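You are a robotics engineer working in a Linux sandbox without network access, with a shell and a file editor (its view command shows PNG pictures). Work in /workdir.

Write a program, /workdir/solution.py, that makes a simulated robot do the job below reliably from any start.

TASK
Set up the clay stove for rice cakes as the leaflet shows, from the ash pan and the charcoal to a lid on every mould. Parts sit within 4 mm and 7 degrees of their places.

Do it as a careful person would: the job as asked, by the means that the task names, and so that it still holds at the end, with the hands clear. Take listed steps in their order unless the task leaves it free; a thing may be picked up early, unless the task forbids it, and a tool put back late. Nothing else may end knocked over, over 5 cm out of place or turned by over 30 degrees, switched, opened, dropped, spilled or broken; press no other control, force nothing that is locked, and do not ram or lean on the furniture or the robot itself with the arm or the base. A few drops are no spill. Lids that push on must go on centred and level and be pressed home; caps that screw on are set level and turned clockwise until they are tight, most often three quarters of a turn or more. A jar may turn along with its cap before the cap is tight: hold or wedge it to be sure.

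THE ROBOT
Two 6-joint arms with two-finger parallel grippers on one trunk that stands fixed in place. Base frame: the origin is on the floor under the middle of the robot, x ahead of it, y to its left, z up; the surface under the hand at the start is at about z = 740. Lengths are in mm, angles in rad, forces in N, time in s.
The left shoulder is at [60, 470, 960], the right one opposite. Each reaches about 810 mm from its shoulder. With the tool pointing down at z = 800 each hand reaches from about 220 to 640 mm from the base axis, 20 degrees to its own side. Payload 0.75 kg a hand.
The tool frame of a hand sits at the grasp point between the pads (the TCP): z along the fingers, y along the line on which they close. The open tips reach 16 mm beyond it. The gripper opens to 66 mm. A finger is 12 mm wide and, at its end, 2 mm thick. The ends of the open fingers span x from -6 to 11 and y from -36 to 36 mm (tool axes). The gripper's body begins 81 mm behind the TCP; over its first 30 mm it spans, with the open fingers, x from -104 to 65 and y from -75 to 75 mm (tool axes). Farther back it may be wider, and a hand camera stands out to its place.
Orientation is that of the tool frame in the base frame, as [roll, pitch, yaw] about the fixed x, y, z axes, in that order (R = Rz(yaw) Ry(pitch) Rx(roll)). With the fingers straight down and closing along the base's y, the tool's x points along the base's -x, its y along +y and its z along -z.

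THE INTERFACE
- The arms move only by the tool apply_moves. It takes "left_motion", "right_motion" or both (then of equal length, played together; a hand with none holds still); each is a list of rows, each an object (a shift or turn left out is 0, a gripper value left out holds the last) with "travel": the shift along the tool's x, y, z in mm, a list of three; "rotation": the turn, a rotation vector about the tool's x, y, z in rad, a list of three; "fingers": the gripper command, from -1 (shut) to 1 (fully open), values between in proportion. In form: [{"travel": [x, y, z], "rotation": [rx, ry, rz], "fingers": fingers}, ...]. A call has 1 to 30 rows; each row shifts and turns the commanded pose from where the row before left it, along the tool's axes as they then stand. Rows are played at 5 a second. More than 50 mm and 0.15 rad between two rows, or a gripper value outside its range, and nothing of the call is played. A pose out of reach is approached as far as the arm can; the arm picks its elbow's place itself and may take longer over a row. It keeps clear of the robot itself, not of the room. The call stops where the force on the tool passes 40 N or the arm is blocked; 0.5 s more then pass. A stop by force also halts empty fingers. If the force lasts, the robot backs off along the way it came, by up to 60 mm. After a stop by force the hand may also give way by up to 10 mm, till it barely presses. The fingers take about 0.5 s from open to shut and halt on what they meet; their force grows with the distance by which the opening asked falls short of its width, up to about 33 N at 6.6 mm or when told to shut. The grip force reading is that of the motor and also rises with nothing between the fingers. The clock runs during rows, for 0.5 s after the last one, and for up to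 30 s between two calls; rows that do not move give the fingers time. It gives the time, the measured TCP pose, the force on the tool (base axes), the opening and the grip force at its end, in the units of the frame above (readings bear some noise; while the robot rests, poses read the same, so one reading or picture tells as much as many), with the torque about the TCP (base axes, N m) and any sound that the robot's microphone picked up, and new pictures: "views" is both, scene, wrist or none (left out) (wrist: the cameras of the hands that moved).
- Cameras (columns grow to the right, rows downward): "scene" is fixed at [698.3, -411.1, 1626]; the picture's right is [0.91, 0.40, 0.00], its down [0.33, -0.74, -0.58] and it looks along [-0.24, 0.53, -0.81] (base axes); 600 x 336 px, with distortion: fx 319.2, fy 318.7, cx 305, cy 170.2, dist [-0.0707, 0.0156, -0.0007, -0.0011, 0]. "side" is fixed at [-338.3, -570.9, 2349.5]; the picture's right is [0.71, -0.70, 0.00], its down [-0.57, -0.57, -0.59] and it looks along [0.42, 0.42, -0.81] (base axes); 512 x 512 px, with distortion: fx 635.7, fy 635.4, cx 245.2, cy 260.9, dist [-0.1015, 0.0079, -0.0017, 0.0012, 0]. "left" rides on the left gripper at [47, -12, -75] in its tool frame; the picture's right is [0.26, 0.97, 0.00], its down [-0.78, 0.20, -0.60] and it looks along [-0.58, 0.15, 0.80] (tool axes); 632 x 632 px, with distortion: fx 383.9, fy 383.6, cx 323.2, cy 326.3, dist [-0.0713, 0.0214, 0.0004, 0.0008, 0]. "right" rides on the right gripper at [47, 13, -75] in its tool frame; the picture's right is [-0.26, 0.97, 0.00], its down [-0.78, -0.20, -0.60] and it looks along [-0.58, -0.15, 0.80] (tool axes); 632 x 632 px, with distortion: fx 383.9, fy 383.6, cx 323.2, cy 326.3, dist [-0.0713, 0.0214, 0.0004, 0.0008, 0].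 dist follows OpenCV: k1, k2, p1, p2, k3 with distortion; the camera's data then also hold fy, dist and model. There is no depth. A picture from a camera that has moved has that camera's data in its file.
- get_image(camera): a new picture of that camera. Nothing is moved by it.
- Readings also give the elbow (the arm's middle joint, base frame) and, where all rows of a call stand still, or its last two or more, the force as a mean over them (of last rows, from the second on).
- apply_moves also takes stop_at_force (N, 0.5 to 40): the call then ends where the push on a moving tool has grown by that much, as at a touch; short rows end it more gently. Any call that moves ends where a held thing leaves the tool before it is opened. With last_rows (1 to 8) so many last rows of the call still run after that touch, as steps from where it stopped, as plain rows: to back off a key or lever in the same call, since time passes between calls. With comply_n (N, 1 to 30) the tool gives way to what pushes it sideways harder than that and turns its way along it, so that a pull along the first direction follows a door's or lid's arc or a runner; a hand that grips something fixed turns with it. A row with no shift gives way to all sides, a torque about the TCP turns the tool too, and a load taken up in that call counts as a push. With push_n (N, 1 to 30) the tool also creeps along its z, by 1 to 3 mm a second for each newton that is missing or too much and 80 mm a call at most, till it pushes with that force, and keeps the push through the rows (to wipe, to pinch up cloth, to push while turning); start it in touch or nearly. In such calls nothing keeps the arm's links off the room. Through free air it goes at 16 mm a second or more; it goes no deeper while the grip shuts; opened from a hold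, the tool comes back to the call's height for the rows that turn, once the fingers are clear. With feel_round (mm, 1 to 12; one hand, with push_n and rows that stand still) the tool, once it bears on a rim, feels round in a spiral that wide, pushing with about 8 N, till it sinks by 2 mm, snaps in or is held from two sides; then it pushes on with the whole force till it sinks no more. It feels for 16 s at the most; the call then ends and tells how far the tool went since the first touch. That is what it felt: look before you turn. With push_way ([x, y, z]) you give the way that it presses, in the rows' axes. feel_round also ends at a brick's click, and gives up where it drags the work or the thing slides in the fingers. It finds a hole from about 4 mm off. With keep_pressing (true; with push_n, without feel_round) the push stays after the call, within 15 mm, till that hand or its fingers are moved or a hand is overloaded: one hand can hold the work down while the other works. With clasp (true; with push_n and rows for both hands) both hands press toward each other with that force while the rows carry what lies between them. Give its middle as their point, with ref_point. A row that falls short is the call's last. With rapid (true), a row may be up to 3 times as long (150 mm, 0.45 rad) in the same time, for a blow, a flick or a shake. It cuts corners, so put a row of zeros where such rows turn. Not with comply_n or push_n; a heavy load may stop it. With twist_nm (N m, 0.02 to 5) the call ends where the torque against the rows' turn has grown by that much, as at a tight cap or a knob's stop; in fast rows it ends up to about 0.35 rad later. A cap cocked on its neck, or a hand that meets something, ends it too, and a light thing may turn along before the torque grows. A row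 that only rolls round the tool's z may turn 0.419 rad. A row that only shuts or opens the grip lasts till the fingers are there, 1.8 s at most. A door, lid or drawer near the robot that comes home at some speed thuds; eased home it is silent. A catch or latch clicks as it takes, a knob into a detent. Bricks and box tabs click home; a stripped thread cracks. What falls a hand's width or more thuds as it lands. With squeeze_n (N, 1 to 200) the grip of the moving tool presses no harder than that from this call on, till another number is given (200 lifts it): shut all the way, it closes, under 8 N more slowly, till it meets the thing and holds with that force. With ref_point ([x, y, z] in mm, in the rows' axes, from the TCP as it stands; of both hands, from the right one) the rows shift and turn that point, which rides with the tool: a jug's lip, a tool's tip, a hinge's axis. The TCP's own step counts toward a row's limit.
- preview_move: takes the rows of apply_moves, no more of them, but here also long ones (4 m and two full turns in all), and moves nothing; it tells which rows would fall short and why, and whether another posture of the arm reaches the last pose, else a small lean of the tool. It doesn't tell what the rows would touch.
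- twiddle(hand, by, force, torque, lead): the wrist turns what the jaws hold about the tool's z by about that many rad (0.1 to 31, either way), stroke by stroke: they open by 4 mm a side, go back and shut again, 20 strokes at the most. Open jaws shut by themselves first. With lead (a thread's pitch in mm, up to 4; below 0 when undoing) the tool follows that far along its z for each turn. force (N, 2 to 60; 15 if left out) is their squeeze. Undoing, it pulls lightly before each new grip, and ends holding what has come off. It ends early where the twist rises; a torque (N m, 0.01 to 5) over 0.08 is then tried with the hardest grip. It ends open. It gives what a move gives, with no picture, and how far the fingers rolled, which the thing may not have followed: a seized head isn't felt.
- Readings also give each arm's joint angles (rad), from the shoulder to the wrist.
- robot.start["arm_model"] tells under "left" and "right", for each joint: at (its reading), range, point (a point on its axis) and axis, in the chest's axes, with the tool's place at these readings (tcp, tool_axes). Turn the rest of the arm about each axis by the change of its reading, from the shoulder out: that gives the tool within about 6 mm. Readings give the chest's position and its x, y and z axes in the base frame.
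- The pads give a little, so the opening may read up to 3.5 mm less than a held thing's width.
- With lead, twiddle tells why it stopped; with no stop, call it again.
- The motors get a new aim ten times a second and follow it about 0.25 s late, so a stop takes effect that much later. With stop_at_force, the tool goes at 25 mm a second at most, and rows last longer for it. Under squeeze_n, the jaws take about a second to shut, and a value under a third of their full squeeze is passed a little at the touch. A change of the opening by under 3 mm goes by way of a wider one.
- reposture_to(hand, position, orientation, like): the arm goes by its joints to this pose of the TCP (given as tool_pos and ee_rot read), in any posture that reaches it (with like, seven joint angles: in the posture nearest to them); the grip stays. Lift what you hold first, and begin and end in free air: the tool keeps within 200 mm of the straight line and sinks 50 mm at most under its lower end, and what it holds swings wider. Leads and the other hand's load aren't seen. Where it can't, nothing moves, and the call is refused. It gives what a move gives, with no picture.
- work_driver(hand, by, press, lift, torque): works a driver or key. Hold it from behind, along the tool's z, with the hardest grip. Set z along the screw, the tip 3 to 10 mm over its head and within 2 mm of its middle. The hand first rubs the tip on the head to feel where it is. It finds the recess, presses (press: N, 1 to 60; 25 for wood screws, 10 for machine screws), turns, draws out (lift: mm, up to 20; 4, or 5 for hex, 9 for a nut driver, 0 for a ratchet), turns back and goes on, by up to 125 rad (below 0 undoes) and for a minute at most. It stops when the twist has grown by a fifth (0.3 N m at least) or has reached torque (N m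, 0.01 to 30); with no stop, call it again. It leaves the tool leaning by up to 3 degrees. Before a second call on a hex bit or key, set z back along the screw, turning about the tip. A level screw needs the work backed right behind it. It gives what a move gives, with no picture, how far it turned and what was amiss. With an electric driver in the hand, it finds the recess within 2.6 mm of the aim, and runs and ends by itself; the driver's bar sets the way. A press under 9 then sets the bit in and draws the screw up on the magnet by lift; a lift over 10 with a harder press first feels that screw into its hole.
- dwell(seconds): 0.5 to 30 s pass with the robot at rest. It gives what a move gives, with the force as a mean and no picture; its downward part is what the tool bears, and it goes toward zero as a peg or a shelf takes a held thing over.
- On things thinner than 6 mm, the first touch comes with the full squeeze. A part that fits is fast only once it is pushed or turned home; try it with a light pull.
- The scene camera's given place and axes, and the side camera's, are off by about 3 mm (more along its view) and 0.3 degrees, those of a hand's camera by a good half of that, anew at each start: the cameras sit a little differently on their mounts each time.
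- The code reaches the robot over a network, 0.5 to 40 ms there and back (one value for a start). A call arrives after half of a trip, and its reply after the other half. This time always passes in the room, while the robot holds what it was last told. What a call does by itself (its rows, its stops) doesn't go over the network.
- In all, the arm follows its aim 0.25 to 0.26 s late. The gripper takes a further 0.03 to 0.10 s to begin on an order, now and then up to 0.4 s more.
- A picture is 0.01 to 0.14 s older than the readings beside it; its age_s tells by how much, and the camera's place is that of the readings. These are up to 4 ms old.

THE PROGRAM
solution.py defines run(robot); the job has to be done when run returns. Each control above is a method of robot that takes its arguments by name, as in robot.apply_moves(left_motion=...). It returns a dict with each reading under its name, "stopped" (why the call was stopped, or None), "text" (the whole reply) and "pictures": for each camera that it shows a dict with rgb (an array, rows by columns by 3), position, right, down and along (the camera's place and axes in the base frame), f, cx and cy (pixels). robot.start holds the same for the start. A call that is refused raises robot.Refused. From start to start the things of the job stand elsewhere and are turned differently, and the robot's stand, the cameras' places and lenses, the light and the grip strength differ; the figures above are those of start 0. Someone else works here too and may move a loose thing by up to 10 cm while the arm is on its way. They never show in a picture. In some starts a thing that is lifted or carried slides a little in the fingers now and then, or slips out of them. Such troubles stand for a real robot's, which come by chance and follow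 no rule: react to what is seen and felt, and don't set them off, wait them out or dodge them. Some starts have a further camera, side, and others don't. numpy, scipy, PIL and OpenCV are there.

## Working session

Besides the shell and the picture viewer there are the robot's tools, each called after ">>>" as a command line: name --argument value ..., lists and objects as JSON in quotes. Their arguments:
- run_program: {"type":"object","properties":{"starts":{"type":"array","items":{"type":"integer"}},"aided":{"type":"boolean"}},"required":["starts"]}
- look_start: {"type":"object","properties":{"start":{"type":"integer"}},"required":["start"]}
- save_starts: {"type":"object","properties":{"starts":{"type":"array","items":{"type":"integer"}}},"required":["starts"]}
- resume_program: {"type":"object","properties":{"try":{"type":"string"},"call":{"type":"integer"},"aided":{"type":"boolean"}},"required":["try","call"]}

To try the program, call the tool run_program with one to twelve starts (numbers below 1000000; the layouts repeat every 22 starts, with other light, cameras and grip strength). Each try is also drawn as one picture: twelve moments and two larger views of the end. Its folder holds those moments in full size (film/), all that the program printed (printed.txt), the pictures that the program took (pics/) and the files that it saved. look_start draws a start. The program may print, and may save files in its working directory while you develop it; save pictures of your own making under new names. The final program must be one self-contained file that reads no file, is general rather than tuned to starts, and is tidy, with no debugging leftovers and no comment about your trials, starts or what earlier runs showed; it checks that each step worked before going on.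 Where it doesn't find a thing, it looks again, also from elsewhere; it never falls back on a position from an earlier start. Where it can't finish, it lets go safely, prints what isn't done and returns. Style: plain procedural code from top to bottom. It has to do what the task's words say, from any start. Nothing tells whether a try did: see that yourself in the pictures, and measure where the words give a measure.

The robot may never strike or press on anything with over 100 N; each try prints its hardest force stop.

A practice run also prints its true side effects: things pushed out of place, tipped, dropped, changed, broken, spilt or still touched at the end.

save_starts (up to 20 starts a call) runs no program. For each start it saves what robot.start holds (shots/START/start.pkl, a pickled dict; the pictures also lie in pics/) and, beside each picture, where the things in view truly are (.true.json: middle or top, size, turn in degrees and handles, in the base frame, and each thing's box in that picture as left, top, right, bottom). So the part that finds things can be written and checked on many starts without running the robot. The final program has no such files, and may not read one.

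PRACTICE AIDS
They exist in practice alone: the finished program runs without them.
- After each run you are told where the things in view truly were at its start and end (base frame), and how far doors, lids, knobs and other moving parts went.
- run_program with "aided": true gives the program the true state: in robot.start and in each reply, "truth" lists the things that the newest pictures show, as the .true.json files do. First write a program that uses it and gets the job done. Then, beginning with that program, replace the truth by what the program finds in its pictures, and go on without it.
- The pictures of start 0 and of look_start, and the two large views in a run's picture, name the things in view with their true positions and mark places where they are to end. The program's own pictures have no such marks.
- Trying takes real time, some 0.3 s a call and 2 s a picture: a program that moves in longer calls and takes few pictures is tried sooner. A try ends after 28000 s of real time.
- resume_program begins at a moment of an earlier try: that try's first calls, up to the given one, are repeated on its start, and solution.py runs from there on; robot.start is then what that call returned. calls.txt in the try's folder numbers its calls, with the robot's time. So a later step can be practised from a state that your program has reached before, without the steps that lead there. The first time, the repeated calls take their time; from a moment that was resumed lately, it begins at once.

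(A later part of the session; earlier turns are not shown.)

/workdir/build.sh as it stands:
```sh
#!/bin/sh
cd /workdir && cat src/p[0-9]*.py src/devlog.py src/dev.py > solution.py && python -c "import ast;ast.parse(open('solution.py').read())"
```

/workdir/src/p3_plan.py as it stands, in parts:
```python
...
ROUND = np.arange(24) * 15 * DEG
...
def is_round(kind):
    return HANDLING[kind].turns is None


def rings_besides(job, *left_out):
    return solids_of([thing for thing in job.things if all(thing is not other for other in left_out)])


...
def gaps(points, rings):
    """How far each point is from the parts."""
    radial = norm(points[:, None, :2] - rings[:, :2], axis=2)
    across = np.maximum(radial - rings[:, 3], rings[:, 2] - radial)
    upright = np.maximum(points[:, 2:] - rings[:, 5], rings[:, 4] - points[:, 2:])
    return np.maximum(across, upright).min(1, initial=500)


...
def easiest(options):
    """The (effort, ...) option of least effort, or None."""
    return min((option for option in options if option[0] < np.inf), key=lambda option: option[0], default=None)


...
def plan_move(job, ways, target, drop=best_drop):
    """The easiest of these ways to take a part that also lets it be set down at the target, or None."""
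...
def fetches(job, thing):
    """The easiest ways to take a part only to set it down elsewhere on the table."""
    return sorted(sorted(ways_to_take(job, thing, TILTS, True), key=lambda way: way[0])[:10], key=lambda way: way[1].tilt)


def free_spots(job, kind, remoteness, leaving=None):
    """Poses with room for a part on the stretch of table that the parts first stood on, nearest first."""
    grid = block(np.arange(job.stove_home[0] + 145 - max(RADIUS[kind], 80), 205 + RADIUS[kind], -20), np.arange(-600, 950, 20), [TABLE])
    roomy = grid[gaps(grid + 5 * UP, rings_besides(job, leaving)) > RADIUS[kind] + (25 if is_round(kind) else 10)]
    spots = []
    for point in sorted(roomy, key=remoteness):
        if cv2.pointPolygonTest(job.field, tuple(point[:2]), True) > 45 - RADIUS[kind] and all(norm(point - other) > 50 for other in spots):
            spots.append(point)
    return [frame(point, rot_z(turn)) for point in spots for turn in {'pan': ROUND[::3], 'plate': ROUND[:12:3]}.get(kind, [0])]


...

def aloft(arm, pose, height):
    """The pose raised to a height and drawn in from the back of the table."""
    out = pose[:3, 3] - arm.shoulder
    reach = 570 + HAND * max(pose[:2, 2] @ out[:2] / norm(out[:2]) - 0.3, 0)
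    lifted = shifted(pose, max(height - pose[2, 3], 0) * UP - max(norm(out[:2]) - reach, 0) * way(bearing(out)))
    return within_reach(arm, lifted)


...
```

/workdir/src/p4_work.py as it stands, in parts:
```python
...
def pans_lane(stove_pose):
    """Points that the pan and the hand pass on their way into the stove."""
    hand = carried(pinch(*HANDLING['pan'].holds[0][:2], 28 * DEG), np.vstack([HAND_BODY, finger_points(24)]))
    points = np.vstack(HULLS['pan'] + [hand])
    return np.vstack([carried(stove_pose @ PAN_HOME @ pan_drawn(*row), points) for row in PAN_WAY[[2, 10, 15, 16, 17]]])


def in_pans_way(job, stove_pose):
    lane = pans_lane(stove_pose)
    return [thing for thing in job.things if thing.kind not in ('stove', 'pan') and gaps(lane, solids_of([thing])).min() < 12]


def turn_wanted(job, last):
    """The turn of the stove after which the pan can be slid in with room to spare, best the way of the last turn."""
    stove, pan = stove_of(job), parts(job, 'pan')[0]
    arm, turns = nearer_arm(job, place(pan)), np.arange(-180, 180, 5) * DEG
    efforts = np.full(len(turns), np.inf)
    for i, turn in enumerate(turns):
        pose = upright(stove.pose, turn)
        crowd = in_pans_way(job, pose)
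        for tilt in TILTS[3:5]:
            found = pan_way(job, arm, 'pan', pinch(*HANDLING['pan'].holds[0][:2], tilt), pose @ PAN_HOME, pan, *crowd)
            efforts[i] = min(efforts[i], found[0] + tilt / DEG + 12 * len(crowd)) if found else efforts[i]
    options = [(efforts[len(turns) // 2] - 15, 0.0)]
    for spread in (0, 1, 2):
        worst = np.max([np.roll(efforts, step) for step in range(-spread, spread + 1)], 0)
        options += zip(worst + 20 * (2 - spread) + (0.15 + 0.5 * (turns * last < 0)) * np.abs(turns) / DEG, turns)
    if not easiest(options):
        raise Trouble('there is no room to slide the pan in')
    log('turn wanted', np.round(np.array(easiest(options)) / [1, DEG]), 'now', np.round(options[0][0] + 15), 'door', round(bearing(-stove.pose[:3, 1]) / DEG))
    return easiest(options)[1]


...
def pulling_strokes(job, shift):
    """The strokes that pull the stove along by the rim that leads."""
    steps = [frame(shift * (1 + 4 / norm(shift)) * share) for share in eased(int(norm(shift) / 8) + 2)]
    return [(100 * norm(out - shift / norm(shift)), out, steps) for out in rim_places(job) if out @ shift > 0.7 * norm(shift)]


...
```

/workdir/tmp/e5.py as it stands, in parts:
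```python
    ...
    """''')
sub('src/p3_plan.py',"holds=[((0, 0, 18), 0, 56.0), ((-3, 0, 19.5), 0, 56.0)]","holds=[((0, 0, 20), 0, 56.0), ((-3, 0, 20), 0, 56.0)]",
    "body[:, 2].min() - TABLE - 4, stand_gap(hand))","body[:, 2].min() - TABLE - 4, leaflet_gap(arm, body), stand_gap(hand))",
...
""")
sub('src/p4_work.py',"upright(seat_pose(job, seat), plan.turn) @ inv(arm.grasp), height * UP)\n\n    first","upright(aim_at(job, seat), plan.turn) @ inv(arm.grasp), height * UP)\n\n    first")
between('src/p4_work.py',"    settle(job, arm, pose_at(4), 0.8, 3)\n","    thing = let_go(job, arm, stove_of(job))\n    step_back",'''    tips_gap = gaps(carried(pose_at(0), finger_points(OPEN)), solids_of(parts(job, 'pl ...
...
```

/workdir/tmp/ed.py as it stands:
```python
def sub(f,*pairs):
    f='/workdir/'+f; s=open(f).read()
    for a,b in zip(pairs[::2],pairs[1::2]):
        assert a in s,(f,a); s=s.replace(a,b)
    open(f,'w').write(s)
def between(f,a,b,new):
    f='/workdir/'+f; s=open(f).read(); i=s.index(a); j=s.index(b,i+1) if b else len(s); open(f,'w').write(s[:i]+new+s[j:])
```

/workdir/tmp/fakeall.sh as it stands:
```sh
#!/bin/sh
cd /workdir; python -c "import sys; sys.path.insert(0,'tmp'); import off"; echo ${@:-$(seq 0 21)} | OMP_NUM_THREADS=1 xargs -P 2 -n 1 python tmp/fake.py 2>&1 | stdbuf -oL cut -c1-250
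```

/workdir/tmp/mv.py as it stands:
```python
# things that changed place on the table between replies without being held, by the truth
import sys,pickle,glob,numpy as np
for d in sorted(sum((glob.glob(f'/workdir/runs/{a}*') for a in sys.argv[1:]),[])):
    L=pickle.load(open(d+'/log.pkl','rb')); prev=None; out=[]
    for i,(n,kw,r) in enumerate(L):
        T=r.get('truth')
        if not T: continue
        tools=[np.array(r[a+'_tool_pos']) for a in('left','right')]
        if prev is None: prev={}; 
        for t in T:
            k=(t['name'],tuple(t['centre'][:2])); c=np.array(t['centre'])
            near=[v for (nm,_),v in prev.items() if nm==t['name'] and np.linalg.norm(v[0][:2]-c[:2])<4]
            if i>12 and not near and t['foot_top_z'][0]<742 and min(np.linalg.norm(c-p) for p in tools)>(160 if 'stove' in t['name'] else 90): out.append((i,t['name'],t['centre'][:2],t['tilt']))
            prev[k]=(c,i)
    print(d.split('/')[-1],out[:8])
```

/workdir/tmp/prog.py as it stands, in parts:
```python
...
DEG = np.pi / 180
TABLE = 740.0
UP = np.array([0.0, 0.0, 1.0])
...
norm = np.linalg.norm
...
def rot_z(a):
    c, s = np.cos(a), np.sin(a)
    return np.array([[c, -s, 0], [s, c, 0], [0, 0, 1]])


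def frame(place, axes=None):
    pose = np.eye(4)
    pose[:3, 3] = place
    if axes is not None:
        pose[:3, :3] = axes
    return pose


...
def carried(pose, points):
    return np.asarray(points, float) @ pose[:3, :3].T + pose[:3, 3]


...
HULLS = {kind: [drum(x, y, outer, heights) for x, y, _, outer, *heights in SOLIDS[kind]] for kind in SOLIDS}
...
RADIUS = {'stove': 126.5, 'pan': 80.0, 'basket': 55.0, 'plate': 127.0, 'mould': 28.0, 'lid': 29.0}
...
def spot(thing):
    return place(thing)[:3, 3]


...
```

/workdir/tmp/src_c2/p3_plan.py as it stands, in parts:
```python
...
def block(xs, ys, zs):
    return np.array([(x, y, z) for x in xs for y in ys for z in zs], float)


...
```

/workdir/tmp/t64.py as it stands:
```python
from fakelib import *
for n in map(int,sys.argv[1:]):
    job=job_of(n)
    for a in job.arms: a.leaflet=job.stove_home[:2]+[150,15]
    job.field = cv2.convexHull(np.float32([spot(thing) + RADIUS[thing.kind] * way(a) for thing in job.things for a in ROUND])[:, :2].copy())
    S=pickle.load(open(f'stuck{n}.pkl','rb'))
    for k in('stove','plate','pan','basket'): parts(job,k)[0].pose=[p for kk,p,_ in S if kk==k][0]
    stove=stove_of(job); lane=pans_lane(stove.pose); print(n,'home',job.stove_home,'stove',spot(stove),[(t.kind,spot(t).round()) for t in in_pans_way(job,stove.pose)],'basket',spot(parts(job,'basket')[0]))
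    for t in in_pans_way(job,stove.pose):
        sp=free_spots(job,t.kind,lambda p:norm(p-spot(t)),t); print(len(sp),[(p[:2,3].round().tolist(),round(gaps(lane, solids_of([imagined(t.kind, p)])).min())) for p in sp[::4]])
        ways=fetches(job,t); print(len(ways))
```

```bash
cd /workdir/tmp; python t64.py 4 21 | sed 's/np.float64//g'; python fake.py 4 21 -v | grep -v hold | cut -c1-150
```

```text
4 home [473. 170. 740.] stove [462.39 182.53 740.  ] [('plate', array([496., 447., 740.]))] basket [327. 664. 740.]
8 [([491.0, 460.0], -4), ([491.0, 520.0], -2)]
10
21 home [436. 341. 740.] stove [418.94 358.36 740.  ] [('plate', array([480., 610., 740.]))] basket [308. 822. 740.]
12 [([454.0, 620.0], -5), ([454.0, 680.0], -2), ([394.0, 620.0], -5)]
10
door 0 0.9
turn wanted [ 72. -95.] now inf door -177
drag -32.0 turned -31.7 shift [-30.  27.] planned [-30.  28.] from home [-30.  27.] goal [-14.  14.]
turn wanted [ 68. -65.] now inf door 151
drag -33.0 turned -32.5 shift [ 11. -40.] planned [ 11. -41.] from home [-19. -13.] goal [-14.  14.]
turn wanted [ 63. -35.] now 96.0 door 119
drag -35.0 turned -35.0 shift [-30.  34.] planned [-30.  34.] from home [-49.  21.] goal [-14.  14.]
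turn wanted [42.  0.] now 57.0 door 84
drag 0.0 turned -0.0 shift [38. -8.] planned [39. -8.] from home [-11.  13.] goal [-14.  14.]
turn wanted [41.  0.] now 56.0 door 84
4 t 92 cpu 6 moved [-11.  13.] door 83 in 0 drags  |  {'no arm can bring a pan to its place [[292.0, 444.0]]': 1} 
door 0 0.9
turn wanted [ 71. -70.] now inf door -180
drag -35.0 turned -35.0 shift [-30.  33.] planned [-30.  33.] from home [-30.  33.] goal [-14.  14.]
turn wanted [ 66. -45.] now inf door 145
drag -22.0 turned -22.5 shift [  7. -28.] planned [  7. -28.] from home [-24.   5.] goal [-14.  14.]
turn wanted [ 62. -20.] now inf door 122
drag -20.0 turned -20.0 shift [ 24. -10.] planned [ 24. -10.] from home [ 1. -5.] goal [-14.  14.]
turn wanted [43.  0.] now 58.0 door 102
drag 0.0 turned 0.0 shift [-18.  22.] planned [-17.  22.] from home [-17.  17.] goal [-14.  14.]
turn wanted [43.  0.] now 58.0 door 103
take L t0 [st100] lid [247 291 740] S1.00 clock 94
turn wanted [43.  0.] now 58.0 door 103
21 t 109 cpu 9 moved [-17.  17.] door 102 in 0 drags  |  {'no arm can bring a pan to its place [[239.0, 452.0]]': 1} 
```

```bash
cd /workdir/tmp; python - <<'E'
from ed import *
between('src/p3_plan.py',"def free_spots","def aloft",'''def free_spots(job, kind, remoteness, leaving=None, suits=lambda pose: True):
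    """Poses with room for a part on the stretch of table that the parts first stood on, nearest first."""
    rings, body, poses = rings_besides(job, leaving), np.vstack(HULLS[kind]), []
    grid = block(np.arange(job.stove_home[0] + 145 - max(RADIUS[kind], 80), 205 + RADIUS[kind], -20), np.arange(-600, 950, 20), [TABLE])
    for point in sorted(grid[gaps(grid + 5 * UP, rings) > RADIUS[kind] + (25 if is_round(kind) else -10)], key=remoteness):
        if cv2.pointPolygonTest(job.field, tuple(point[:2]), True) > 45 - RADIUS[kind] and all(norm(point - pose[:3, 3]) > 50 for pose in poses):
            turned = [frame(point, rot_z(turn)) for turn in {'pan': ROUND[::3], 'plate': ROUND[:12:3]}.get(kind, [0])]
            poses += [pose for pose in turned if gaps(carried(pose, body), rings).min() > 7 and suits(pose)]
    return poses


def plan_clearing(job, thing, out_of_the_way):
    """A plan that moves a part to a near spot that is out of the way, or None."""
    spots = free_spots(job, thing.kind, lambda point: norm(point - spot(thing)), thing, out_of_the_way)
    ways = fetches(job, thing)
    return easiest(filter(None, (plan_move(job, ways, pose) for pose in spots[:8])))


''')
sub('src/p4_work.py',"""        crowd = in_pans_way(job, pose)
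""","""        crowd, lane = in_pans_way(job, pose), pans_lane(pose)
        clearing = sum(10 + 0.3 * max(RADIUS[thing.kind] - norm(lane - spot(thing), axis=1).min(), 0) for thing in crowd)
""","tilt / DEG + 12 * len(crowd))","tilt / DEG + clearing)")
E
time ./fakeall.sh
```

```text
0 t 549 cpu 17 moved [ 1. 24.] door 115 in 17 drags -35 -35 0 | L0 L22 L0 L0 L0 L0 L0 L16 L28 R8 L0 R36 L0 L0 L0 L0 L8 L32 R0 L0 R0 L0  
1 t 639 cpu 21 moved [ 4. 38.] door 81 in 17 drags 27 22 30 0 | L0 L22 L8 L0 R28 L32 R0 L0 R28 R16 R16 R32 L8 R0 L16 R0 L0 R32 R16 R16 R32  
3 t 499 cpu 14 moved [-0. -2.] door -123 in 17 drags -30 -30 -30 -30 | L0 L28 L0 L0 L0 L0 L0 L8 L16 L28 L32 L0 L0 L0 L0 L0 L32 R16 L0  
2 t 600 cpu 19 moved [-31.  28.] door 109 in 17 drags -35 -30 0 | L0 L0 L28 L0 L0 L0 L0 L0 L16 R8 L0 R40 L0 R8 L0 L0 L0 L8 L32 L32 L46 L0 R0 L0  
4 t 84 cpu 5 moved [-53.  23.] door 97 in 0 drags -28 -22 -35 |  {"the stove's rim is out of reach [[420.0, 193.0]]": 1} 
5 t 513 cpu 17 moved [ 4. 37.] door 129 in 17 drags -30 -20 0 | L0 L28 L0 L0 L0 L0 L8 L22 L32 R32 L0 R32 L0 L0 L0 L0 L0 L16 L28 L32  
6 t 655 cpu 21 moved [-1. 42.] door 89 in 17 drags 0 | L0 L0 L28 L0 L0 L0 L0 L16 R0 L0 R0 L0 R43 L0 R0 L0 L0 L16 L16 L22 R0 L0 R0 L0 R8 L0  
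7 t 423 cpu 13 moved [ 4. -1.] door 114 in 15 drags -35 -30 0 | L22 L0 L0 L0 L0 L0 L0 L16 L16 L28 L0 L0 L0 L28 R0 L0 L43 {'the fingers missed the lid [[667.0, 55.0], [467.0, -170.0]]': 1} 
8 t 552 cpu 19 moved [ 4. 37.] door 120 in 17 drags -33 -25 0 | L0 L28 L0 L0 L0 L0 L0 L8 L28 L32 R40 L0 L0 L0 L0 L22 L40 L0 R0 L0 R0 L0  
9 t 516 cpu 15 moved [-25.   8.] door -126 in 17 drags 35 15 | L0 L28 L0 L0 L0 L0 L0 L8 L22 L28 R0 L0 L0 L0 L0 L16 L32 R49 L0 R0 L0  
10 t 532 cpu 16 moved [10. 17.] door 118 in 17 drags -30 -30 | L0 L0 L28 L0 L0 L0 L0 L0 L0 L32 L36 L0 R8 L0 L0 L0 L0 L28 L32 L32 R0 L0  
11 t 677 cpu 24 moved [ 31. -12.] door 102 in 17 drags -27 -25 -30 | L0 L22 L0 L0 L0 L0 L8 R16 L16 R0 L0 R0 L0 R0 L0 L0 L22 L32 R0 L16 R46 L0 R0 L0 R22 L0  
12 t 598 cpu 20 moved [-2. 42.] door -135 in 17 drags 22 20 0 | L0 L0 L0 L28 L0 L0 L0 L0 L16 L32 R22 L0 R16 L0 R28 L0 L0 L0 L0 L8 L32 L32 R0 L0  
13 t 591 cpu 20 moved [ 0. 42.] door 117 in 17 drags -35 -30 0 | L0 L0 L28 L0 L0 L0 L0 L0 L8 L22 L32 R0 L8 L0 L0 L28 L40 L0 R0 L0 R0 L0 R0 L0  
14 t 493 cpu 15 moved [ 0. 42.] door 115 in 17 drags -35 -30 0 | L22 L0 L0 L0 L0 L0 L0 L28 L32 L32 L0 L0 L0 L16 L22 R22 L0 R0 L0  
15 t 547 cpu 18 moved [-28.  38.] door 119 in 17 drags -35 -25 | L22 L0 L0 L0 L0 L0 L28 L40 L0 R0 L0 R28 L0 L0 L0 L0 L8 L16 R8 L0 R0 L0  
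16 t 563 cpu 17 moved [-2. -6.] door 111 in 17 drags -25 -27 -20 | L0 L28 L0 L0 L0 L0 L22 L28 L28 L28 R0 L0 L0 L0 L0 L16 R0 L0 R0 L0 R32 L0  
17 t 525 cpu 16 moved [-3. -3.] door 114 in 17 drags -33 -35 0 | L0 L28 L0 L0 L0 L0 L0 L0 L22 L28 R28 L0 L0 L0 L0 L22 L28 R0 L0 L32 L0  
18 t 677 cpu 27 moved [-0. 42.] door -179 in 17 drags 0 | L0 L28 L0 L8 L0 R0 L0 R0 L0 R16 L8 R0 L16 R0 L22 R8 L8 L8 L0 L22 L32 R32 L22 R8 L22 R43 L8  
19 t 573 cpu 17 moved [26. 41.] door 115 in 17 drags -35 -25 | L0 L22 L0 L0 L0 L0 L8 L22 R0 L0 R32 L0 R0 L0 L0 L0 L0 L8 L32 R0 L0 R8 L0  
21 t 523 cpu 15 moved [-17.  18.] door 105 in 17 drags -35 -20 -20 0 | L0 L36 L28 L0 L0 L0 L0 L0 L28 L32 R0 L0 R0 L0 L8 L0 L0 L0 L0 L8 L28  
20 t 630 cpu 18 moved [ 6. 34.] door 106 in 17 drags -25 -22 -30 | L0 L0 L28 L0 L0 L0 L0 L0 L22 L28 R0 L0 R22 L0 L0 L0 L32 L40 L0 R0 L0 R0 L0 R0 L0  
real	3m25.970s
user	6m44.894s
sys	0m1.046s
```

```bash
cd /workdir/tmp; python - <<'E'
from ed import *
sub('src/p4_work.py','"""The strokes that pull the stove along by the rim that leads."""','"""The strokes that shift the stove, best by the rim that leads."""',"if out @ shift > 0.7 * norm(shift)]","if abs(out @ shift) > 0.8 * norm(shift)]")
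E
./fakeall.sh 4 11; cd ..; ./build.sh
```

```text
11 t 677 cpu 22 moved [ 31. -12.] door 102 in 17 drags -27 -25 -30 | L0 L22 L0 L0 L0 L0 L8 R16 L16 R0 L0 R0 L0 R0 L0 L0 L22 L32 R0 L16 R46 L0 R0 L0 R22 L0  
4 t 734 cpu 24 moved [-10.  13.] door 97 in 17 drags -28 -22 -35 0 | L0 L22 L0 L0 L0 L22 R8 L0 R8 L0 R8 L0 R8 L0 R8 L0 L0 L32 L32 R22 L0 R22 L0 R0 L0 R32 L0  
```

>>> run_program --starts '[42,26,23,29,31,32,33,43]' --aided true

```text
start 42: the program ran to its end; ended at 1214 s after 790 calls; force stops 0; side effects: none; picture: runs/017_start42/film.png
truly, at the start (base frame, mm): clay stove middle [474.0, 229.0, 800.0], turned -86.0 degrees; ash pan middle [259.0, 434.0, 756.0], turned -19.0 degrees; charcoal basket middle [279.0, 622.0, 768.0], turned 117.0 degrees; mould plate middle [489.0, 546.0, 745.0], turned -92.0 degrees; clay mould middle [263.0, 263.0, 751.0], turned -30.0 degrees; mould lid middle [479.0, -288.0, 757.0], turned -52.0 degrees; clay mould middle [284.0, -127.0, 751.0], turned 67.0 degrees; mould lid middle [453.0, 35.0, 757.0], turned -74.0 degrees; clay mould middle [485.0, -119.0, 751.0], turned 13.0 degrees; mould lid middle [262.0, -233.0, 757.0], turned -60.0 degrees; clay mould middle [277.0, 119.0, 751.0], turned -8.0 degrees; mould lid middle [369.0, 9.0, 757.0], turned -82.0 degrees; clay mould middle [632.0, -183.0, 751.0], turned -127.0 degrees; mould lid middle [388.0, -149.0, 757.0], turned 142.0 degrees; clay mould middle [560.0, 20.0, 751.0], turned 65.0 degrees; mould lid middle [674.0, 77.0, 757.0], turned -103.0 degrees
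truly, at the end (base frame, mm): clay stove middle [473.0, 246.0, 800.0], turned -42.0 degrees; ash pan middle [422.0, 191.0, 764.0], turned -42.0 degrees; charcoal basket middle [472.0, 246.0, 812.0], turned 56.0 degrees; mould plate middle [471.0, 246.0, 857.0], turned -42.0 degrees; clay mould middle [471.0, 246.0, 861.0], turned 107.0 degrees; mould lid middle [479.0, -288.0, 757.0], turned -52.0 degrees; clay mould middle [426.0, 196.0, 861.0], turned 59.0 degrees; mould lid middle [546.0, -158.0, 757.0], turned -89.0 degrees; clay mould middle [493.0, 180.0, 861.0], turned 61.0 degrees; mould lid middle [262.0, -233.0, 757.0], turned -60.0 degrees; clay mould middle [405.0, 261.0, 861.0], turned 9.0 degrees; mould lid middle [364.0, -20.0, 757.0], turned -82.0 degrees; clay mould middle [517.0, 297.0, 861.0], turned -123.0 degrees; mould lid middle [388.0, -149.0, 757.0], turned 142.0 degrees; clay mould middle [599.0, 57.0, 751.0], turned 68.0 degrees; mould lid middle [674.0, 77.0, 757.0], turned -103.0 degrees
the fingers missed the stove's rim
the left arm was stopped: out of reach
the fingers landed on the mould
the fingers landed on the mould
the fingers landed on the mould
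the mould is not where it was seen
the fingers landed on the lid
the fingers landed on the lid
no arm can bring a mould to its place
no arm can bring a mould to its place
no arm can bring a mould to its place
no arm can bring a mould to its place
no arm can bring a mould to its place
no arm can bring a mould to its place
no arm can bring a mould to its place
Not done: 1 mould, 7 lid
clock 1213.6 calls 791

start 26: the program ran to its end; ended at 831 s after 458 calls; force stops 0; side effects: none; picture: runs/017_start26/film.png
truly, at the start (base frame, mm): clay stove middle [473.0, 170.0, 800.0], turned -87.0 degrees; ash pan middle [292.0, 444.0, 756.0], turned -1.0 degrees; charcoal basket middle [327.0, 664.0, 768.0], turned -171.0 degrees; mould plate middle [496.0, 447.0, 745.0], turned -90.0 degrees; clay mould middle [254.0, 129.0, 751.0], turned 96.0 degrees; mould lid middle [202.0, -126.0, 757.0], turned -155.0 degrees; clay mould middle [342.0, -112.0, 751.0], turned -6.0 degrees; mould lid middle [443.0, -20.0, 757.0], turned -100.0 degrees; clay mould middle [592.0, -313.0, 751.0], turned -12.0 degrees; mould lid middle [331.0, -29.0, 757.0], turned 12.0 degrees; clay mould middle [480.0, -98.0, 751.0], turned 0.0 degrees; mould lid middle [365.0, -203.0, 757.0], turned 164.0 degrees; clay mould middle [468.0, -200.0, 751.0], turned -161.0 degrees; mould lid middle [546.0, -17.0, 757.0], turned -78.0 degrees; clay mould middle [585.0, -201.0, 751.0], turned -91.0 degrees; mould lid middle [632.0, -119.0, 757.0], turned 115.0 degrees
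truly, at the end (base frame, mm): clay stove middle [521.0, 163.0, 800.0], turned -166.0 degrees; ash pan middle [504.0, 235.0, 764.0], turned -165.0 degrees; charcoal basket middle [521.0, 163.0, 812.0], turned 128.0 degrees; mould plate middle [521.0, 162.0, 857.0], turned -165.0 degrees; clay mould middle [521.0, 161.0, 861.0], turned 93.0 degrees; mould lid middle [456.0, 181.0, 884.0], turned 112.0 degrees; clay mould middle [570.0, 210.0, 861.0], turned 54.0 degrees; mould lid middle [505.0, 229.0, 884.0], turned -125.0 degrees; clay mould middle [587.0, 144.0, 861.0], turned 48.0 degrees; mould lid middle [570.0, 211.0, 884.0], turned 43.0 degrees; clay mould middle [504.0, 228.0, 861.0], turned 59.0 degrees; mould lid middle [540.0, 97.0, 884.0], turned -151.0 degrees; clay mould middle [473.0, 114.0, 861.0], turned -148.0 degrees; mould lid middle [473.0, 115.0, 884.0], turned -2.0 degrees; clay mould middle [538.0, 97.0, 861.0], turned -16.0 degrees; mould lid middle [588.0, 144.0, 884.0], turned -140.0 degrees
The stove is set up.
clock 831.1 calls 459

start 23: the program ran to its end; ended at 888 s after 515 calls; force stops 0; side effects: none; picture: runs/017_start23/film.png
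truly, at the start (base frame, mm): clay stove middle [467.0, 17.0, 800.0], turned 92.0 degrees; ash pan middle [272.0, 227.0, 756.0], turned 1.0 degrees; charcoal basket middle [269.0, 510.0, 768.0], turned -78.0 degrees; mould plate middle [494.0, 369.0, 745.0], turned 74.0 degrees; clay mould middle [242.0, -152.0, 751.0], turned 28.0 degrees; mould lid middle [260.0, -241.0, 757.0], turned -179.0 degrees; clay mould middle [271.0, -360.0, 751.0], turned -8.0 degrees; mould lid middle [444.0, -186.0, 757.0], turned 7.0 degrees; clay mould middle [340.0, -161.0, 751.0], turned 90.0 degrees; mould lid middle [318.0, -509.0, 757.0], turned 25.0 degrees; clay mould middle [453.0, -284.0, 751.0], turned 127.0 degrees; mould lid middle [541.0, -458.0, 757.0], turned 80.0 degrees; clay mould middle [716.0, -219.0, 751.0], turned 87.0 degrees; mould lid middle [531.0, -180.0, 757.0], turned -98.0 degrees; clay mould middle [627.0, -269.0, 751.0], turned -101.0 degrees; mould lid middle [450.0, -383.0, 757.0], turned -31.0 degrees
truly, at the end (base frame, mm): clay stove middle [467.0, 51.0, 800.0], turned 168.0 degrees; ash pan middle [483.0, 124.0, 764.0], turned 170.0 degrees; charcoal basket middle [467.0, 53.0, 812.0], turned 90.0 degrees; mould plate middle [465.0, 53.0, 857.0], turned -12.0 degrees; clay mould middle [466.0, 54.0, 861.0], turned -74.0 degrees; mould lid middle [530.0, 74.0, 884.0], turned -81.0 degrees; clay mould middle [401.0, 31.0, 861.0], turned -45.0 degrees; mould lid middle [480.0, 119.0, 884.0], turned 96.0 degrees; clay mould middle [531.0, 73.0, 861.0], turned 149.0 degrees; mould lid middle [452.0, -14.0, 884.0], turned 149.0 degrees; clay mould middle [414.0, 99.0, 861.0], turned 131.0 degrees; mould lid middle [517.0, 6.0, 884.0], turned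 98.0 degrees; clay mould middle [516.0, 6.0, 861.0], turned 69.0 degrees; mould lid middle [415.0, 99.0, 884.0], turned -92.0 degrees; clay mould middle [452.0, -14.0, 861.0], turned -11.0 degrees; mould lid middle [403.0, 31.0, 884.0], turned 1.0 degrees
the fingers missed the stove's rim
the lid slipped out of the fingers
The stove is set up.
clock 888.3 calls 516

start 29: the program ran to its end; ended at 772 s after 464 calls; force stops 0; side effects: none; picture: runs/017_start29/film.png
truly, at the start (base frame, mm): clay stove middle [499.0, 285.0, 800.0], turned -90.0 degrees; ash pan middle [260.0, 596.0, 756.0], turned 3.0 degrees; charcoal basket middle [280.0, 810.0, 768.0], turned 9.0 degrees; mould plate middle [472.0, 689.0, 745.0], turned 89.0 degrees; clay mould middle [272.0, 111.0, 751.0], turned 93.0 degrees; mould lid middle [286.0, 10.0, 757.0], turned -61.0 degrees; clay mould middle [244.0, -94.0, 751.0], turned 97.0 degrees; mould lid middle [306.0, 385.0, 757.0], turned 112.0 degrees; clay mould middle [325.0, -101.0, 751.0], turned 102.0 degrees; mould lid middle [377.0, -189.0, 757.0], turned 62.0 degrees; clay mould middle [465.0, 63.0, 751.0], turned -90.0 degrees; mould lid middle [467.0, -170.0, 757.0], turned -168.0 degrees; clay mould middle [382.0, -8.0, 751.0], turned -161.0 degrees; mould lid middle [352.0, 108.0, 757.0], turned 95.0 degrees; clay mould middle [513.0, -28.0, 751.0], turned 84.0 degrees; mould lid middle [667.0, 55.0, 757.0], turned 91.0 degrees
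truly, at the end (base frame, mm): clay stove middle [494.0, 295.0, 800.0], turned -152.0 degrees; ash pan middle [459.0, 361.0, 764.0], turned -150.0 degrees; charcoal basket middle [494.0, 295.0, 812.0], turned -67.0 degrees; mould plate middle [493.0, 294.0, 857.0], turned 29.0 degrees; clay mould middle [493.0, 294.0, 861.0], turned 137.0 degrees; mould lid middle [426.0, 297.0, 884.0], turned -17.0 degrees; clay mould middle [425.0, 297.0, 861.0], turned -84.0 degrees; mould lid middle [494.0, 295.0, 884.0], turned -31.0 degrees; clay mould middle [459.0, 237.0, 861.0], turned 82.0 degrees; mould lid middle [458.0, 237.0, 884.0], turned 105.0 degrees; clay mould middle [528.0, 353.0, 861.0], turned -31.0 degrees; mould lid middle [562.0, 294.0, 884.0], turned -93.0 degrees; clay mould middle [461.0, 354.0, 861.0], turned -117.0 degrees; mould lid middle [461.0, 354.0, 884.0], turned 123.0 degrees; clay mould middle [526.0, 235.0, 861.0], turned 91.0 degrees; mould lid middle [527.0, 235.0, 884.0], turned 178.0 degrees
the fingers missed the pan
the pan is not where it was seen
the left arm was stopped: stopped in row 8 (left hand): the held thing left the tool; the commanded pose is now the measured one
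the left arm was stopped: stopped in row 13 (left hand): the held thing left the tool; the commanded pose is now the measured one
the lid slipped out of the fingers
The stove is set up.
clock 771.7 calls 465

start 31: the program ran to its end; ended at 673 s after 378 calls; force stops 0; side effects: none; picture: runs/017_start31/film.png
truly, at the start (base frame, mm): clay stove middle [490.0, 314.0, 800.0], turned -87.0 degrees; ash pan middle [294.0, 614.0, 756.0], turned 2.0 degrees; charcoal basket middle [294.0, 822.0, 768.0], turned -71.0 degrees; mould plate middle [485.0, 600.0, 745.0], turned -96.0 degrees; clay mould middle [235.0, 273.0, 751.0], turned 60.0 degrees; mould lid middle [356.0, 115.0, 757.0], turned -94.0 degrees; clay mould middle [319.0, -56.0, 751.0], turned 147.0 degrees; mould lid middle [257.0, 459.0, 757.0], turned 104.0 degrees; clay mould middle [342.0, 32.0, 751.0], turned -80.0 degrees; mould lid middle [280.0, -192.0, 757.0], turned -2.0 degrees; clay mould middle [469.0, 118.0, 751.0], turned -87.0 degrees; mould lid middle [431.0, -248.0, 757.0], turned -69.0 degrees; clay mould middle [451.0, -31.0, 751.0], turned -110.0 degrees; mould lid middle [586.0, 124.0, 757.0], turned -35.0 degrees; clay mould middle [569.0, 14.0, 751.0], turned -44.0 degrees; mould lid middle [668.0, -50.0, 757.0], turned -59.0 degrees
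truly, at the end (base frame, mm): clay stove middle [485.0, 319.0, 800.0], turned -41.0 degrees; ash pan middle [438.0, 262.0, 764.0], turned -40.0 degrees; charcoal basket middle [484.0, 319.0, 812.0], turned -157.0 degrees; mould plate middle [484.0, 319.0, 857.0], turned -41.0 degrees; clay mould middle [485.0, 319.0, 861.0], turned -146.0 degrees; mould lid middle [419.0, 332.0, 884.0], turned -74.0 degrees; clay mould middle [506.0, 254.0, 861.0], turned -179.0 degrees; mould lid middle [485.0, 319.0, 884.0], turned 78.0 degrees; clay mould middle [418.0, 332.0, 861.0], turned -46.0 degrees; mould lid middle [552.0, 306.0, 884.0], turned 65.0 degrees; clay mould middle [440.0, 268.0, 861.0], turned -114.0 degrees; mould lid middle [463.0, 383.0, 884.0], turned 9.0 degrees; clay mould middle [552.0, 306.0, 861.0], turned -61.0 degrees; mould lid middle [507.0, 254.0, 884.0], turned -31.0 degrees; clay mould middle [529.0, 370.0, 861.0], turned -10.0 degrees; mould lid middle [530.0, 370.0, 884.0], turned 76.0 degrees
The stove is set up.
clock 672.8 calls 379

start 32: the program ran to its end; ended at 720 s after 447 calls; force stops 1, the hardest at 47 N; side effects: none; picture: runs/017_start32/film.png
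truly, at the start (base frame, mm): clay stove middle [492.0, 319.0, 800.0], turned -91.0 degrees; ash pan middle [277.0, 556.0, 756.0], turned -25.0 degrees; charcoal basket middle [289.0, 733.0, 768.0], turned -88.0 degrees; mould plate middle [489.0, 611.0, 745.0], turned -91.0 degrees; clay mould middle [266.0, 103.0, 751.0], turned -14.0 degrees; mould lid middle [256.0, -26.0, 757.0], turned -45.0 degrees; clay mould middle [555.0, -135.0, 751.0], turned 89.0 degrees; mould lid middle [477.0, 81.0, 757.0], turned 55.0 degrees; clay mould middle [358.0, 97.0, 751.0], turned 122.0 degrees; mould lid middle [291.0, -167.0, 757.0], turned 12.0 degrees; clay mould middle [301.0, 252.0, 751.0], turned 75.0 degrees; mould lid middle [368.0, -26.0, 757.0], turned -12.0 degrees; clay mould middle [709.0, 188.0, 751.0], turned -15.0 degrees; mould lid middle [501.0, -42.0, 757.0], turned -83.0 degrees; clay mould middle [598.0, 29.0, 751.0], turned -91.0 degrees; mould lid middle [389.0, -204.0, 757.0], turned 90.0 degrees
truly, at the end (base frame, mm): clay stove middle [490.0, 334.0, 800.0], turned -149.0 degrees; ash pan middle [453.0, 399.0, 764.0], turned -148.0 degrees; charcoal basket middle [489.0, 335.0, 812.0], turned -147.0 degrees; mould plate middle [489.0, 334.0, 857.0], turned -149.0 degrees; clay mould middle [523.0, 394.0, 861.0], turned 62.0 degrees; mould lid middle [523.0, 393.0, 884.0], turned 15.0 degrees; clay mould middle [558.0, 335.0, 861.0], turned 120.0 degrees; mould lid middle [456.0, 393.0, 884.0], turned 86.0 degrees; clay mould middle [455.0, 393.0, 861.0], turned 167.0 degrees; mould lid middle [458.0, 275.0, 884.0], turned 55.0 degrees; clay mould middle [489.0, 335.0, 861.0], turned -179.0 degrees; mould lid middle [423.0, 334.0, 884.0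], turned 25.0 degrees; clay mould middle [457.0, 275.0, 861.0], turned -126.0 degrees; mould lid middle [525.0, 275.0, 884.0], turned -57.0 degrees; clay mould middle [422.0, 334.0, 861.0], turned -45.0 degrees; mould lid middle [557.0, 336.0, 884.0], turned 166.0 degrees
the left arm was stopped: stopped in row 3 (left hand): the force on the tool passed its limit at 47 N (the readings are from after the stop); the commanded pose is now the measured one
the pan is not where it was seen
The stove is set up.
clock 720.3 calls 448

start 33: the program ran to its end; ended at 336 s after 164 calls; force stops 0; side effects: none; picture: runs/017_start33/film.png
truly, at the start (base frame, mm): clay stove middle [466.0, 166.0, 800.0], turned -86.0 degrees; ash pan middle [270.0, 444.0, 756.0], turned 11.0 degrees; charcoal basket middle [281.0, 624.0, 768.0], turned -132.0 degrees; mould plate middle [498.0, 471.0, 745.0], turned -86.0 degrees; clay mould middle [278.0, 66.0, 751.0], turned -105.0 degrees; mould lid middle [304.0, -124.0, 757.0], turned 94.0 degrees; clay mould middle [561.0, -315.0, 751.0], turned -175.0 degrees; mould lid middle [271.0, 253.0, 757.0], turned -150.0 degrees; clay mould middle [275.0, -348.0, 751.0], turned 154.0 degrees; mould lid middle [271.0, -213.0, 757.0], turned 50.0 degrees; clay mould middle [386.0, -45.0, 751.0], turned -105.0 degrees; mould lid middle [401.0, -134.0, 757.0], turned 18.0 degrees; clay mould middle [494.0, -204.0, 751.0], turned 98.0 degrees; mould lid middle [654.0, -58.0, 757.0], turned -118.0 degrees; clay mould middle [511.0, -30.0, 751.0], turned -125.0 degrees; mould lid middle [637.0, -188.0, 757.0], turned 64.0 degrees
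truly, at the end (base frame, mm): clay stove middle [504.0, 146.0, 800.0], turned -173.0 degrees; ash pan middle [489.0, 252.0, 764.0], turned -171.0 degrees; charcoal basket middle [281.0, 624.0, 768.0], turned -132.0 degrees; mould plate middle [465.0, 574.0, 745.0], turned -45.0 degrees; clay mould middle [278.0, 66.0, 751.0], turned -105.0 degrees; mould lid middle [304.0, -124.0, 757.0], turned 94.0 degrees; clay mould middle [561.0, -315.0, 751.0], turned -175.0 degrees; mould lid middle [271.0, 253.0, 757.0], turned -150.0 degrees; clay mould middle [275.0, -348.0, 751.0], turned 154.0 degrees; mould lid middle [271.0, -213.0, 757.0], turned 50.0 degrees; clay mould middle [386.0, -45.0, 751.0], turned -105.0 degrees; mould lid middle [401.0, -134.0, 757.0], turned 18.0 degrees; clay mould middle [494.0, -204.0, 751.0], turned 98.0 degrees; mould lid middle [654.0, -58.0, 757.0], turned -118.0 degrees; clay mould middle [511.0, -30.0, 751.0], turned -125.0 degrees; mould lid middle [637.0, -188.0, 757.0], turned 64.0 degrees
the left arm was stopped: stopped in row 5 (left hand): the held thing left the tool; the commanded pose is now the measured one
the pan is not where it was seen
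the pan is not where it was seen
the pan is not where it was seen
the pan is not where it was seen
the pan is not where it was seen
the pan is not where it was seen
Not done: 1 plate, 1 basket, 1 pan, 7 mould, 7 lid
clock 336.4 calls 165

start 43: the program ran to its end; ended at 788 s after 478 calls; force stops 0; side effects: none; picture: runs/017_start43/film.png
truly, at the start (base frame, mm): clay stove middle [436.0, 341.0, 800.0], turned -90.0 degrees; ash pan middle [239.0, 452.0, 756.0], turned 180.0 degrees; charcoal basket middle [308.0, 822.0, 768.0], turned 78.0 degrees; mould plate middle [480.0, 610.0, 745.0], turned -90.0 degrees; clay mould middle [261.0, 160.0, 751.0], turned -108.0 degrees; mould lid middle [247.0, 291.0, 757.0], turned 146.0 degrees; clay mould middle [275.0, -61.0, 751.0], turned -94.0 degrees; mould lid middle [361.0, 144.0, 757.0], turned 25.0 degrees; clay mould middle [421.0, -182.0, 751.0], turned 21.0 degrees; mould lid middle [292.0, 26.0, 757.0], turned -110.0 degrees; clay mould middle [674.0, 150.0, 751.0], turned 30.0 degrees; mould lid middle [440.0, 23.0, 757.0], turned -87.0 degrees; clay mould middle [522.0, -10.0, 751.0], turned -92.0 degrees; mould lid middle [660.0, 252.0, 757.0], turned -82.0 degrees; clay mould middle [527.0, -166.0, 751.0], turned 27.0 degrees; mould lid middle [552.0, 167.0, 757.0], turned 97.0 degrees
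truly, at the end (base frame, mm): clay stove middle [447.0, 338.0, 800.0], turned -165.0 degrees; ash pan middle [429.0, 410.0, 764.0], turned -164.0 degrees; charcoal basket middle [448.0, 338.0, 812.0], turned 4.0 degrees; mould plate middle [447.0, 338.0, 857.0], turned -165.0 degrees; clay mould middle [447.0, 337.0, 861.0], turned -77.0 degrees; mould lid middle [446.0, 337.0, 884.0], turned -63.0 degrees; clay mould middle [495.0, 386.0, 861.0], turned -33.0 degrees; mould lid middle [496.0, 386.0, 884.0], turned 85.0 degrees; clay mould middle [464.0, 272.0, 861.0], turned 81.0 degrees; mould lid middle [430.0, 404.0, 884.0], turned -66.0 degrees; clay mould middle [398.0, 289.0, 861.0], turned -19.0 degrees; mould lid middle [464.0, 272.0, 884.0], turned -43.0 degrees; clay mould middle [382.0, 355.0, 861.0], turned -48.0 degrees; mould lid middle [512.0, 320.0, 884.0], turned -83.0 degrees; clay mould middle [512.0, 319.0, 861.0], turned 103.0 degrees; mould lid middle [399.0, 289.0, 884.0], turned 125.0 degrees
the fingers landed on the lid
The stove is set up.
clock 788.1 calls 479
```

```bash
cd /workdir; python tmp/chk.py 017 | cut -c1-150; python tmp/mv.py 017; grep -v -E " nose | hold " runs/017_start33/dev.txt | cut -c1-170 | tail -32
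```

```text
017_start23 L1 888 s pan 0.6/0 basket 2.0/0 plate 2.8/0 mould 3.7/0 lid 3.1/0 dyaw 0 | in 2 | takes 25 | ["28 !! the fingers missed the stove's rim", 
017_start26 L4 831 s pan 1.0/0 basket 0.0/0 plate 1.0/0 mould 2.1/0 lid 2.6/0 dyaw 1 | in 2 | takes 27 | [] 0
017_start29 L7 771 s pan 0.4/0 basket 0.0/0 plate 1.4/0 mould 2.0/0 lid 1.5/0 dyaw 1 | in 2 | takes 26 | ['54 !! the fingers missed the pan', '60 !! t
017_start31 L9 672 s pan 2.0/0 basket 1.0/0 plate 1.0/0 mould 1.4/0 lid 0.9/0 dyaw 0 | in 2 | takes 21 | [] 0
017_start32 L10 720 s pan 1.8/0 basket 1.4/0 plate 1.0/0 mould 1.4/0 lid 1.4/0 dyaw 0 | in 2 | takes 27 | ['55 !! the left arm was stopped: stopped in
017_start33 L11 336 s pan 32.8/0 basket 527.5/0 plate 429.8/0 mould 485.8/0 lid 365.0/0 dyaw -52 | in 4 | takes 12 | ['71 !! the left arm was stopped:
017_start42 L20 1213 s pan 1.3/0 basket 1.0/0 plate 2.0/0 mould 162.9/0 lid 469.8/0 dyaw 0 | in 3 | takes 24 | ["36 !! the fingers missed the stove's 
017_start43 L21 788 s pan 1.3/0 basket 1.0/0 plate 0.0/0 mould 1.5/0 lid 1.4/0 dyaw 0 | in 2 | takes 24 | ['430 !! the fingers landed on the lid'] 1
017_start23 []
017_start26 []
017_start29 [(119, 'mould plate', [566.0, 535.0], 0)]
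017_start31 []
017_start32 []
017_start33 [(49, 'clay stove', [485.0, 191.0], 0), (50, 'clay stove', [530.0, 151.0], 0), (71, 'ash pan', [425.0, 280.0], 5), (121, 'clay stove', [504.0, 147.0], 0)]
017_start42 []
017_start43 []
97 turn wanted [52.  0.] now 67.0 door 99
98 take L t0 [] plate [445 562 740] S0.88 clock 204
107 rehearse L t26 [st70]
108 take L t28 [st86] pan [446 353 740] S0.90 clock 221
119   in [0 0 0 0] [105.6  -0.    1.3] [12.9, -1.4, -5.7]
120   in [0 0 0 0] [87.9 -2.2  3.8] [-9.8, 3.5, 0.3]
121   home [13.8 -1.4 -7.2] [-17.4, 22.1, 7.5]
124   sits pan [ -5.7 -12.9   0.2] astray 21.4 lean 1.1 turn -0.4 L t1 [pa71] S0.71
124   sits pan [ -5.7 -12.9   0.2] astray 21.4 lean 1.1 turn -0.4 L t1 [pa71] S0.71
125 take L t28 [st83] pan [502 244 748] UNSEEN clock 248
125 !! the pan is not where it was seen
133 turn wanted [45.  0.] now 60.0 door 98
134 rehearse L t26 [st63]
135 take L t28 [st83] pan [496 257 740] UNSEEN clock 278
135 !! the pan is not where it was seen
139 turn wanted [60.  0.] now 75.0 door 98
140 rehearse L t26 [st64]
141 take L t28 [st83] pan [496 258 740] UNSEEN clock 290
141 !! the pan is not where it was seen
145 turn wanted [75.  0.] now 90.0 door 98
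146 rehearse L t26 [st64]
147 take L t28 [st83] pan [496 258 740] UNSEEN clock 303
147 !! the pan is not where it was seen
151 turn wanted [90.  0.] now 105.0 door 98
152 rehearse L t26 [st70]
153 take L t28 [st82] pan [496 258 740] UNSEEN clock 315
153 !! the pan is not where it was seen
157 turn wanted [105.   0.] now 120.0 door 98
158 rehearse L t26 [st66]
159 take L t28 [st82] pan [497 258 740] UNSEEN clock 327
159 !! the pan is not where it was seen
164 !! Not done: 1 plate, 1 basket, 1 pan, 7 mould, 7 lid
```

```bash
cd /workdir; grep -E "take|!!|drag|turn" runs/017_start42/dev.txt | cut -c1-150 | sed -e 's/\[st[^]]*\]//' | head -70
```

```text
13 turn wanted [ 82. -75.] now inf door -176
22 drag -28.0 turned -24.2 shift [-6. 37.] planned [-3. 36.] from home [-8. 38.] goal [-2. 39.]
22 turn wanted [ 79. -45.] now inf door 159
31 drag -25.0 turned -22.6 shift [36.  1.] planned [33. -2.] from home [28. 39.] goal [-2. 39.]
31 turn wanted [ 84. -20.] now 122.0 door 137
36 !! the fingers missed the stove's rim
40 turn wanted [75. 75.] now 124.0 door 137
49 drag 28.0 turned 22.7 shift [-43.   6.] planned [-36.  -1.] from home [-15.  45.] goal [-2. 39.]
49 turn wanted [83. 70.] now inf door 160
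58 drag 38.0 turned 31.1 shift [ 34. -38.] planned [ 34. -35.] from home [20.  7.] goal [-2. 39.]
58 turn wanted [71. 25.] now inf door -169
68 drag 28.0 turned 22.7 shift [-37.  26.] planned [-30.  21.] from home [-18.  33.] goal [-2. 39.]
68 turn wanted [90. 15.] now inf door -147
77 drag 18.0 turned 14.4 shift [ 15. -20.] planned [ 20. -13.] from home [-2. 13.] goal [-2. 39.]
77 turn wanted [61.  0.] now 76.0 door -132
87 drag 0.0 turned 0.0 shift [-2.  5.] planned [ 1. 29.] from home [-4. 18.] goal [-2. 39.]
87 turn wanted [59.  0.] now 74.0 door -132
96 drag 0.0 turned 0.0 shift [-0. -0.] planned [ 3. 24.] from home [-4. 18.] goal [-2. 39.]
96 turn wanted [59.  0.] now 74.0 door -132
105 drag 0.0 turned -0.0 shift [-0. -0.] planned [ 3. 24.] from home [-4. 18.] goal [-2. 39.]
105 turn wanted [59.  0.] now 74.0 door -132
114 drag 0.0 turned 0.0 shift [ 0. -0.] planned [ 3. 24.] from home [-4. 18.] goal [-2. 39.]
114 turn wanted [59.  0.] now 74.0 door -132
125 drag 0.0 turned -0.1 shift [-0. -0.] planned [ 3. 24.] from home [-4. 18.] goal [-2. 39.]
125 turn wanted [59.  0.] now 74.0 door -132
136 drag 0.0 turned 0.2 shift [-0.  1.] planned [ 3. 25.] from home [-5. 19.] goal [-2. 39.]
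137 take L t2  mould [275 119 740] S1.00 clock 261
152 take R t0  lid [366   8 740] S1.00 clock 286
163 take L t2 [] pan [258 435 740] S0.98 clock 306
178 turn wanted [36.  0.] now 51.0 door -132
190 drag 0.0 turned 0.2 shift [-0.  1.] planned [ 4. 25.] from home [-5. 19.] goal [-2. 39.]
190 turn wanted [36.  0.] now 51.0 door -132
200 drag 0.0 turned 0.0 shift [-0. -0.] planned [ 4. 23.] from home [-5. 19.] goal [-2. 39.]
200 turn wanted [36.  0.] now 51.0 door -132
212 drag 0.0 turned -0.1 shift [-0.  0.] planned [ 4. 23.] from home [-5. 19.] goal [-2. 39.]
212 turn wanted [36.  0.] now 51.0 door -132
224 drag 0.0 turned 0.1 shift [-0.  1.] planned [ 4. 23.] from home [-6. 20.] goal [-2. 39.]
224 turn wanted [36.  0.] now 51.0 door -132
235 drag 0.0 turned -0.0 shift [0. 0.] planned [ 5. 23.] from home [-5. 20.] goal [-2. 39.]
235 turn wanted [36.  0.] now 51.0 door -132
246 drag 0.0 turned 0.0 shift [0. 0.] planned [ 5. 23.] from home [-5. 20.] goal [-2. 39.]
246 turn wanted [36.  0.] now 51.0 door -132
258 drag 0.0 turned 0.0 shift [-0.  0.] planned [ 5. 23.] from home [-6. 20.] goal [-2. 39.]
258 turn wanted [36.  0.] now 51.0 door -132
270 drag 0.0 turned 0.0 shift [-0.  0.] planned [ 5. 23.] from home [-6. 20.] goal [-2. 39.]
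270 turn wanted [36.  0.] now 51.0 door -132
281 drag 0.0 turned 0.1 shift [-0.  0.] planned [ 5. 23.] from home [-6. 20.] goal [-2. 39.]
281 turn wanted [36.  0.] now 51.0 door -132
292 drag 0.0 turned -0.0 shift [-0.  0.] planned [ 5. 22.] from home [-6. 20.] goal [-2. 39.]
294 !! the left arm was stopped: out of reach
297 turn wanted [37.  0.] now 52.0 door -132
308 drag 0.0 turned -0.1 shift [-0.  0.] planned [ 5. 22.] from home [-6. 20.] goal [-2. 39.]
308 turn wanted [37.  0.] now 52.0 door -132
321 drag 0.0 turned 0.0 shift [0. 0.] planned [ 5. 22.] from home [-6. 20.] goal [-2. 39.]
321 turn wanted [37.  0.] now 52.0 door -132
332 drag 0.0 turned -0.1 shift [ 0. -0.] planned [ 5. 22.] from home [-6. 20.] goal [-2. 39.]
332 turn wanted [37.  0.] now 52.0 door -132
341 drag 0.0 turned 0.0 shift [-0.  0.] planned [ 5. 22.] from home [-6. 20.] goal [-2. 39.]
341 turn wanted [37.  0.] now 52.0 door -132
350 drag 0.0 turned 0.1 shift [-0.  0.] planned [ 5. 22.] from home [-6. 21.] goal [-2. 39.]
350 turn wanted [37.  0.] now 52.0 door -132
359 drag 0.0 turned -0.0 shift [-0. -0.] planned [ 5. 22.] from home [-6. 21.] goal [-2. 39.]
359 turn wanted [37.  0.] now 52.0 door -132
369 drag 0.0 turned -0.0 shift [-0.  0.] planned [ 5. 22.] from home [-6. 21.] goal [-2. 39.]
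369 turn wanted [37.  0.] now 52.0 door -132
378 drag 0.0 turned -0.0 shift [-0.  0.] planned [ 5. 22.] from home [-6. 21.] goal [-2. 39.]
378 turn wanted [37.  0.] now 52.0 door -132
389 drag 0.0 turned -0.0 shift [ 0. -0.] planned [ 5. 22.] from home [-6. 21.] goal [-2. 39.]
389 turn wanted [37.  0.] now 52.0 door -132
400 drag 0.0 turned 0.0 shift [-0.  0.] planned [ 5. 22.] from home [-6. 21.] goal [-2. 39.]
```

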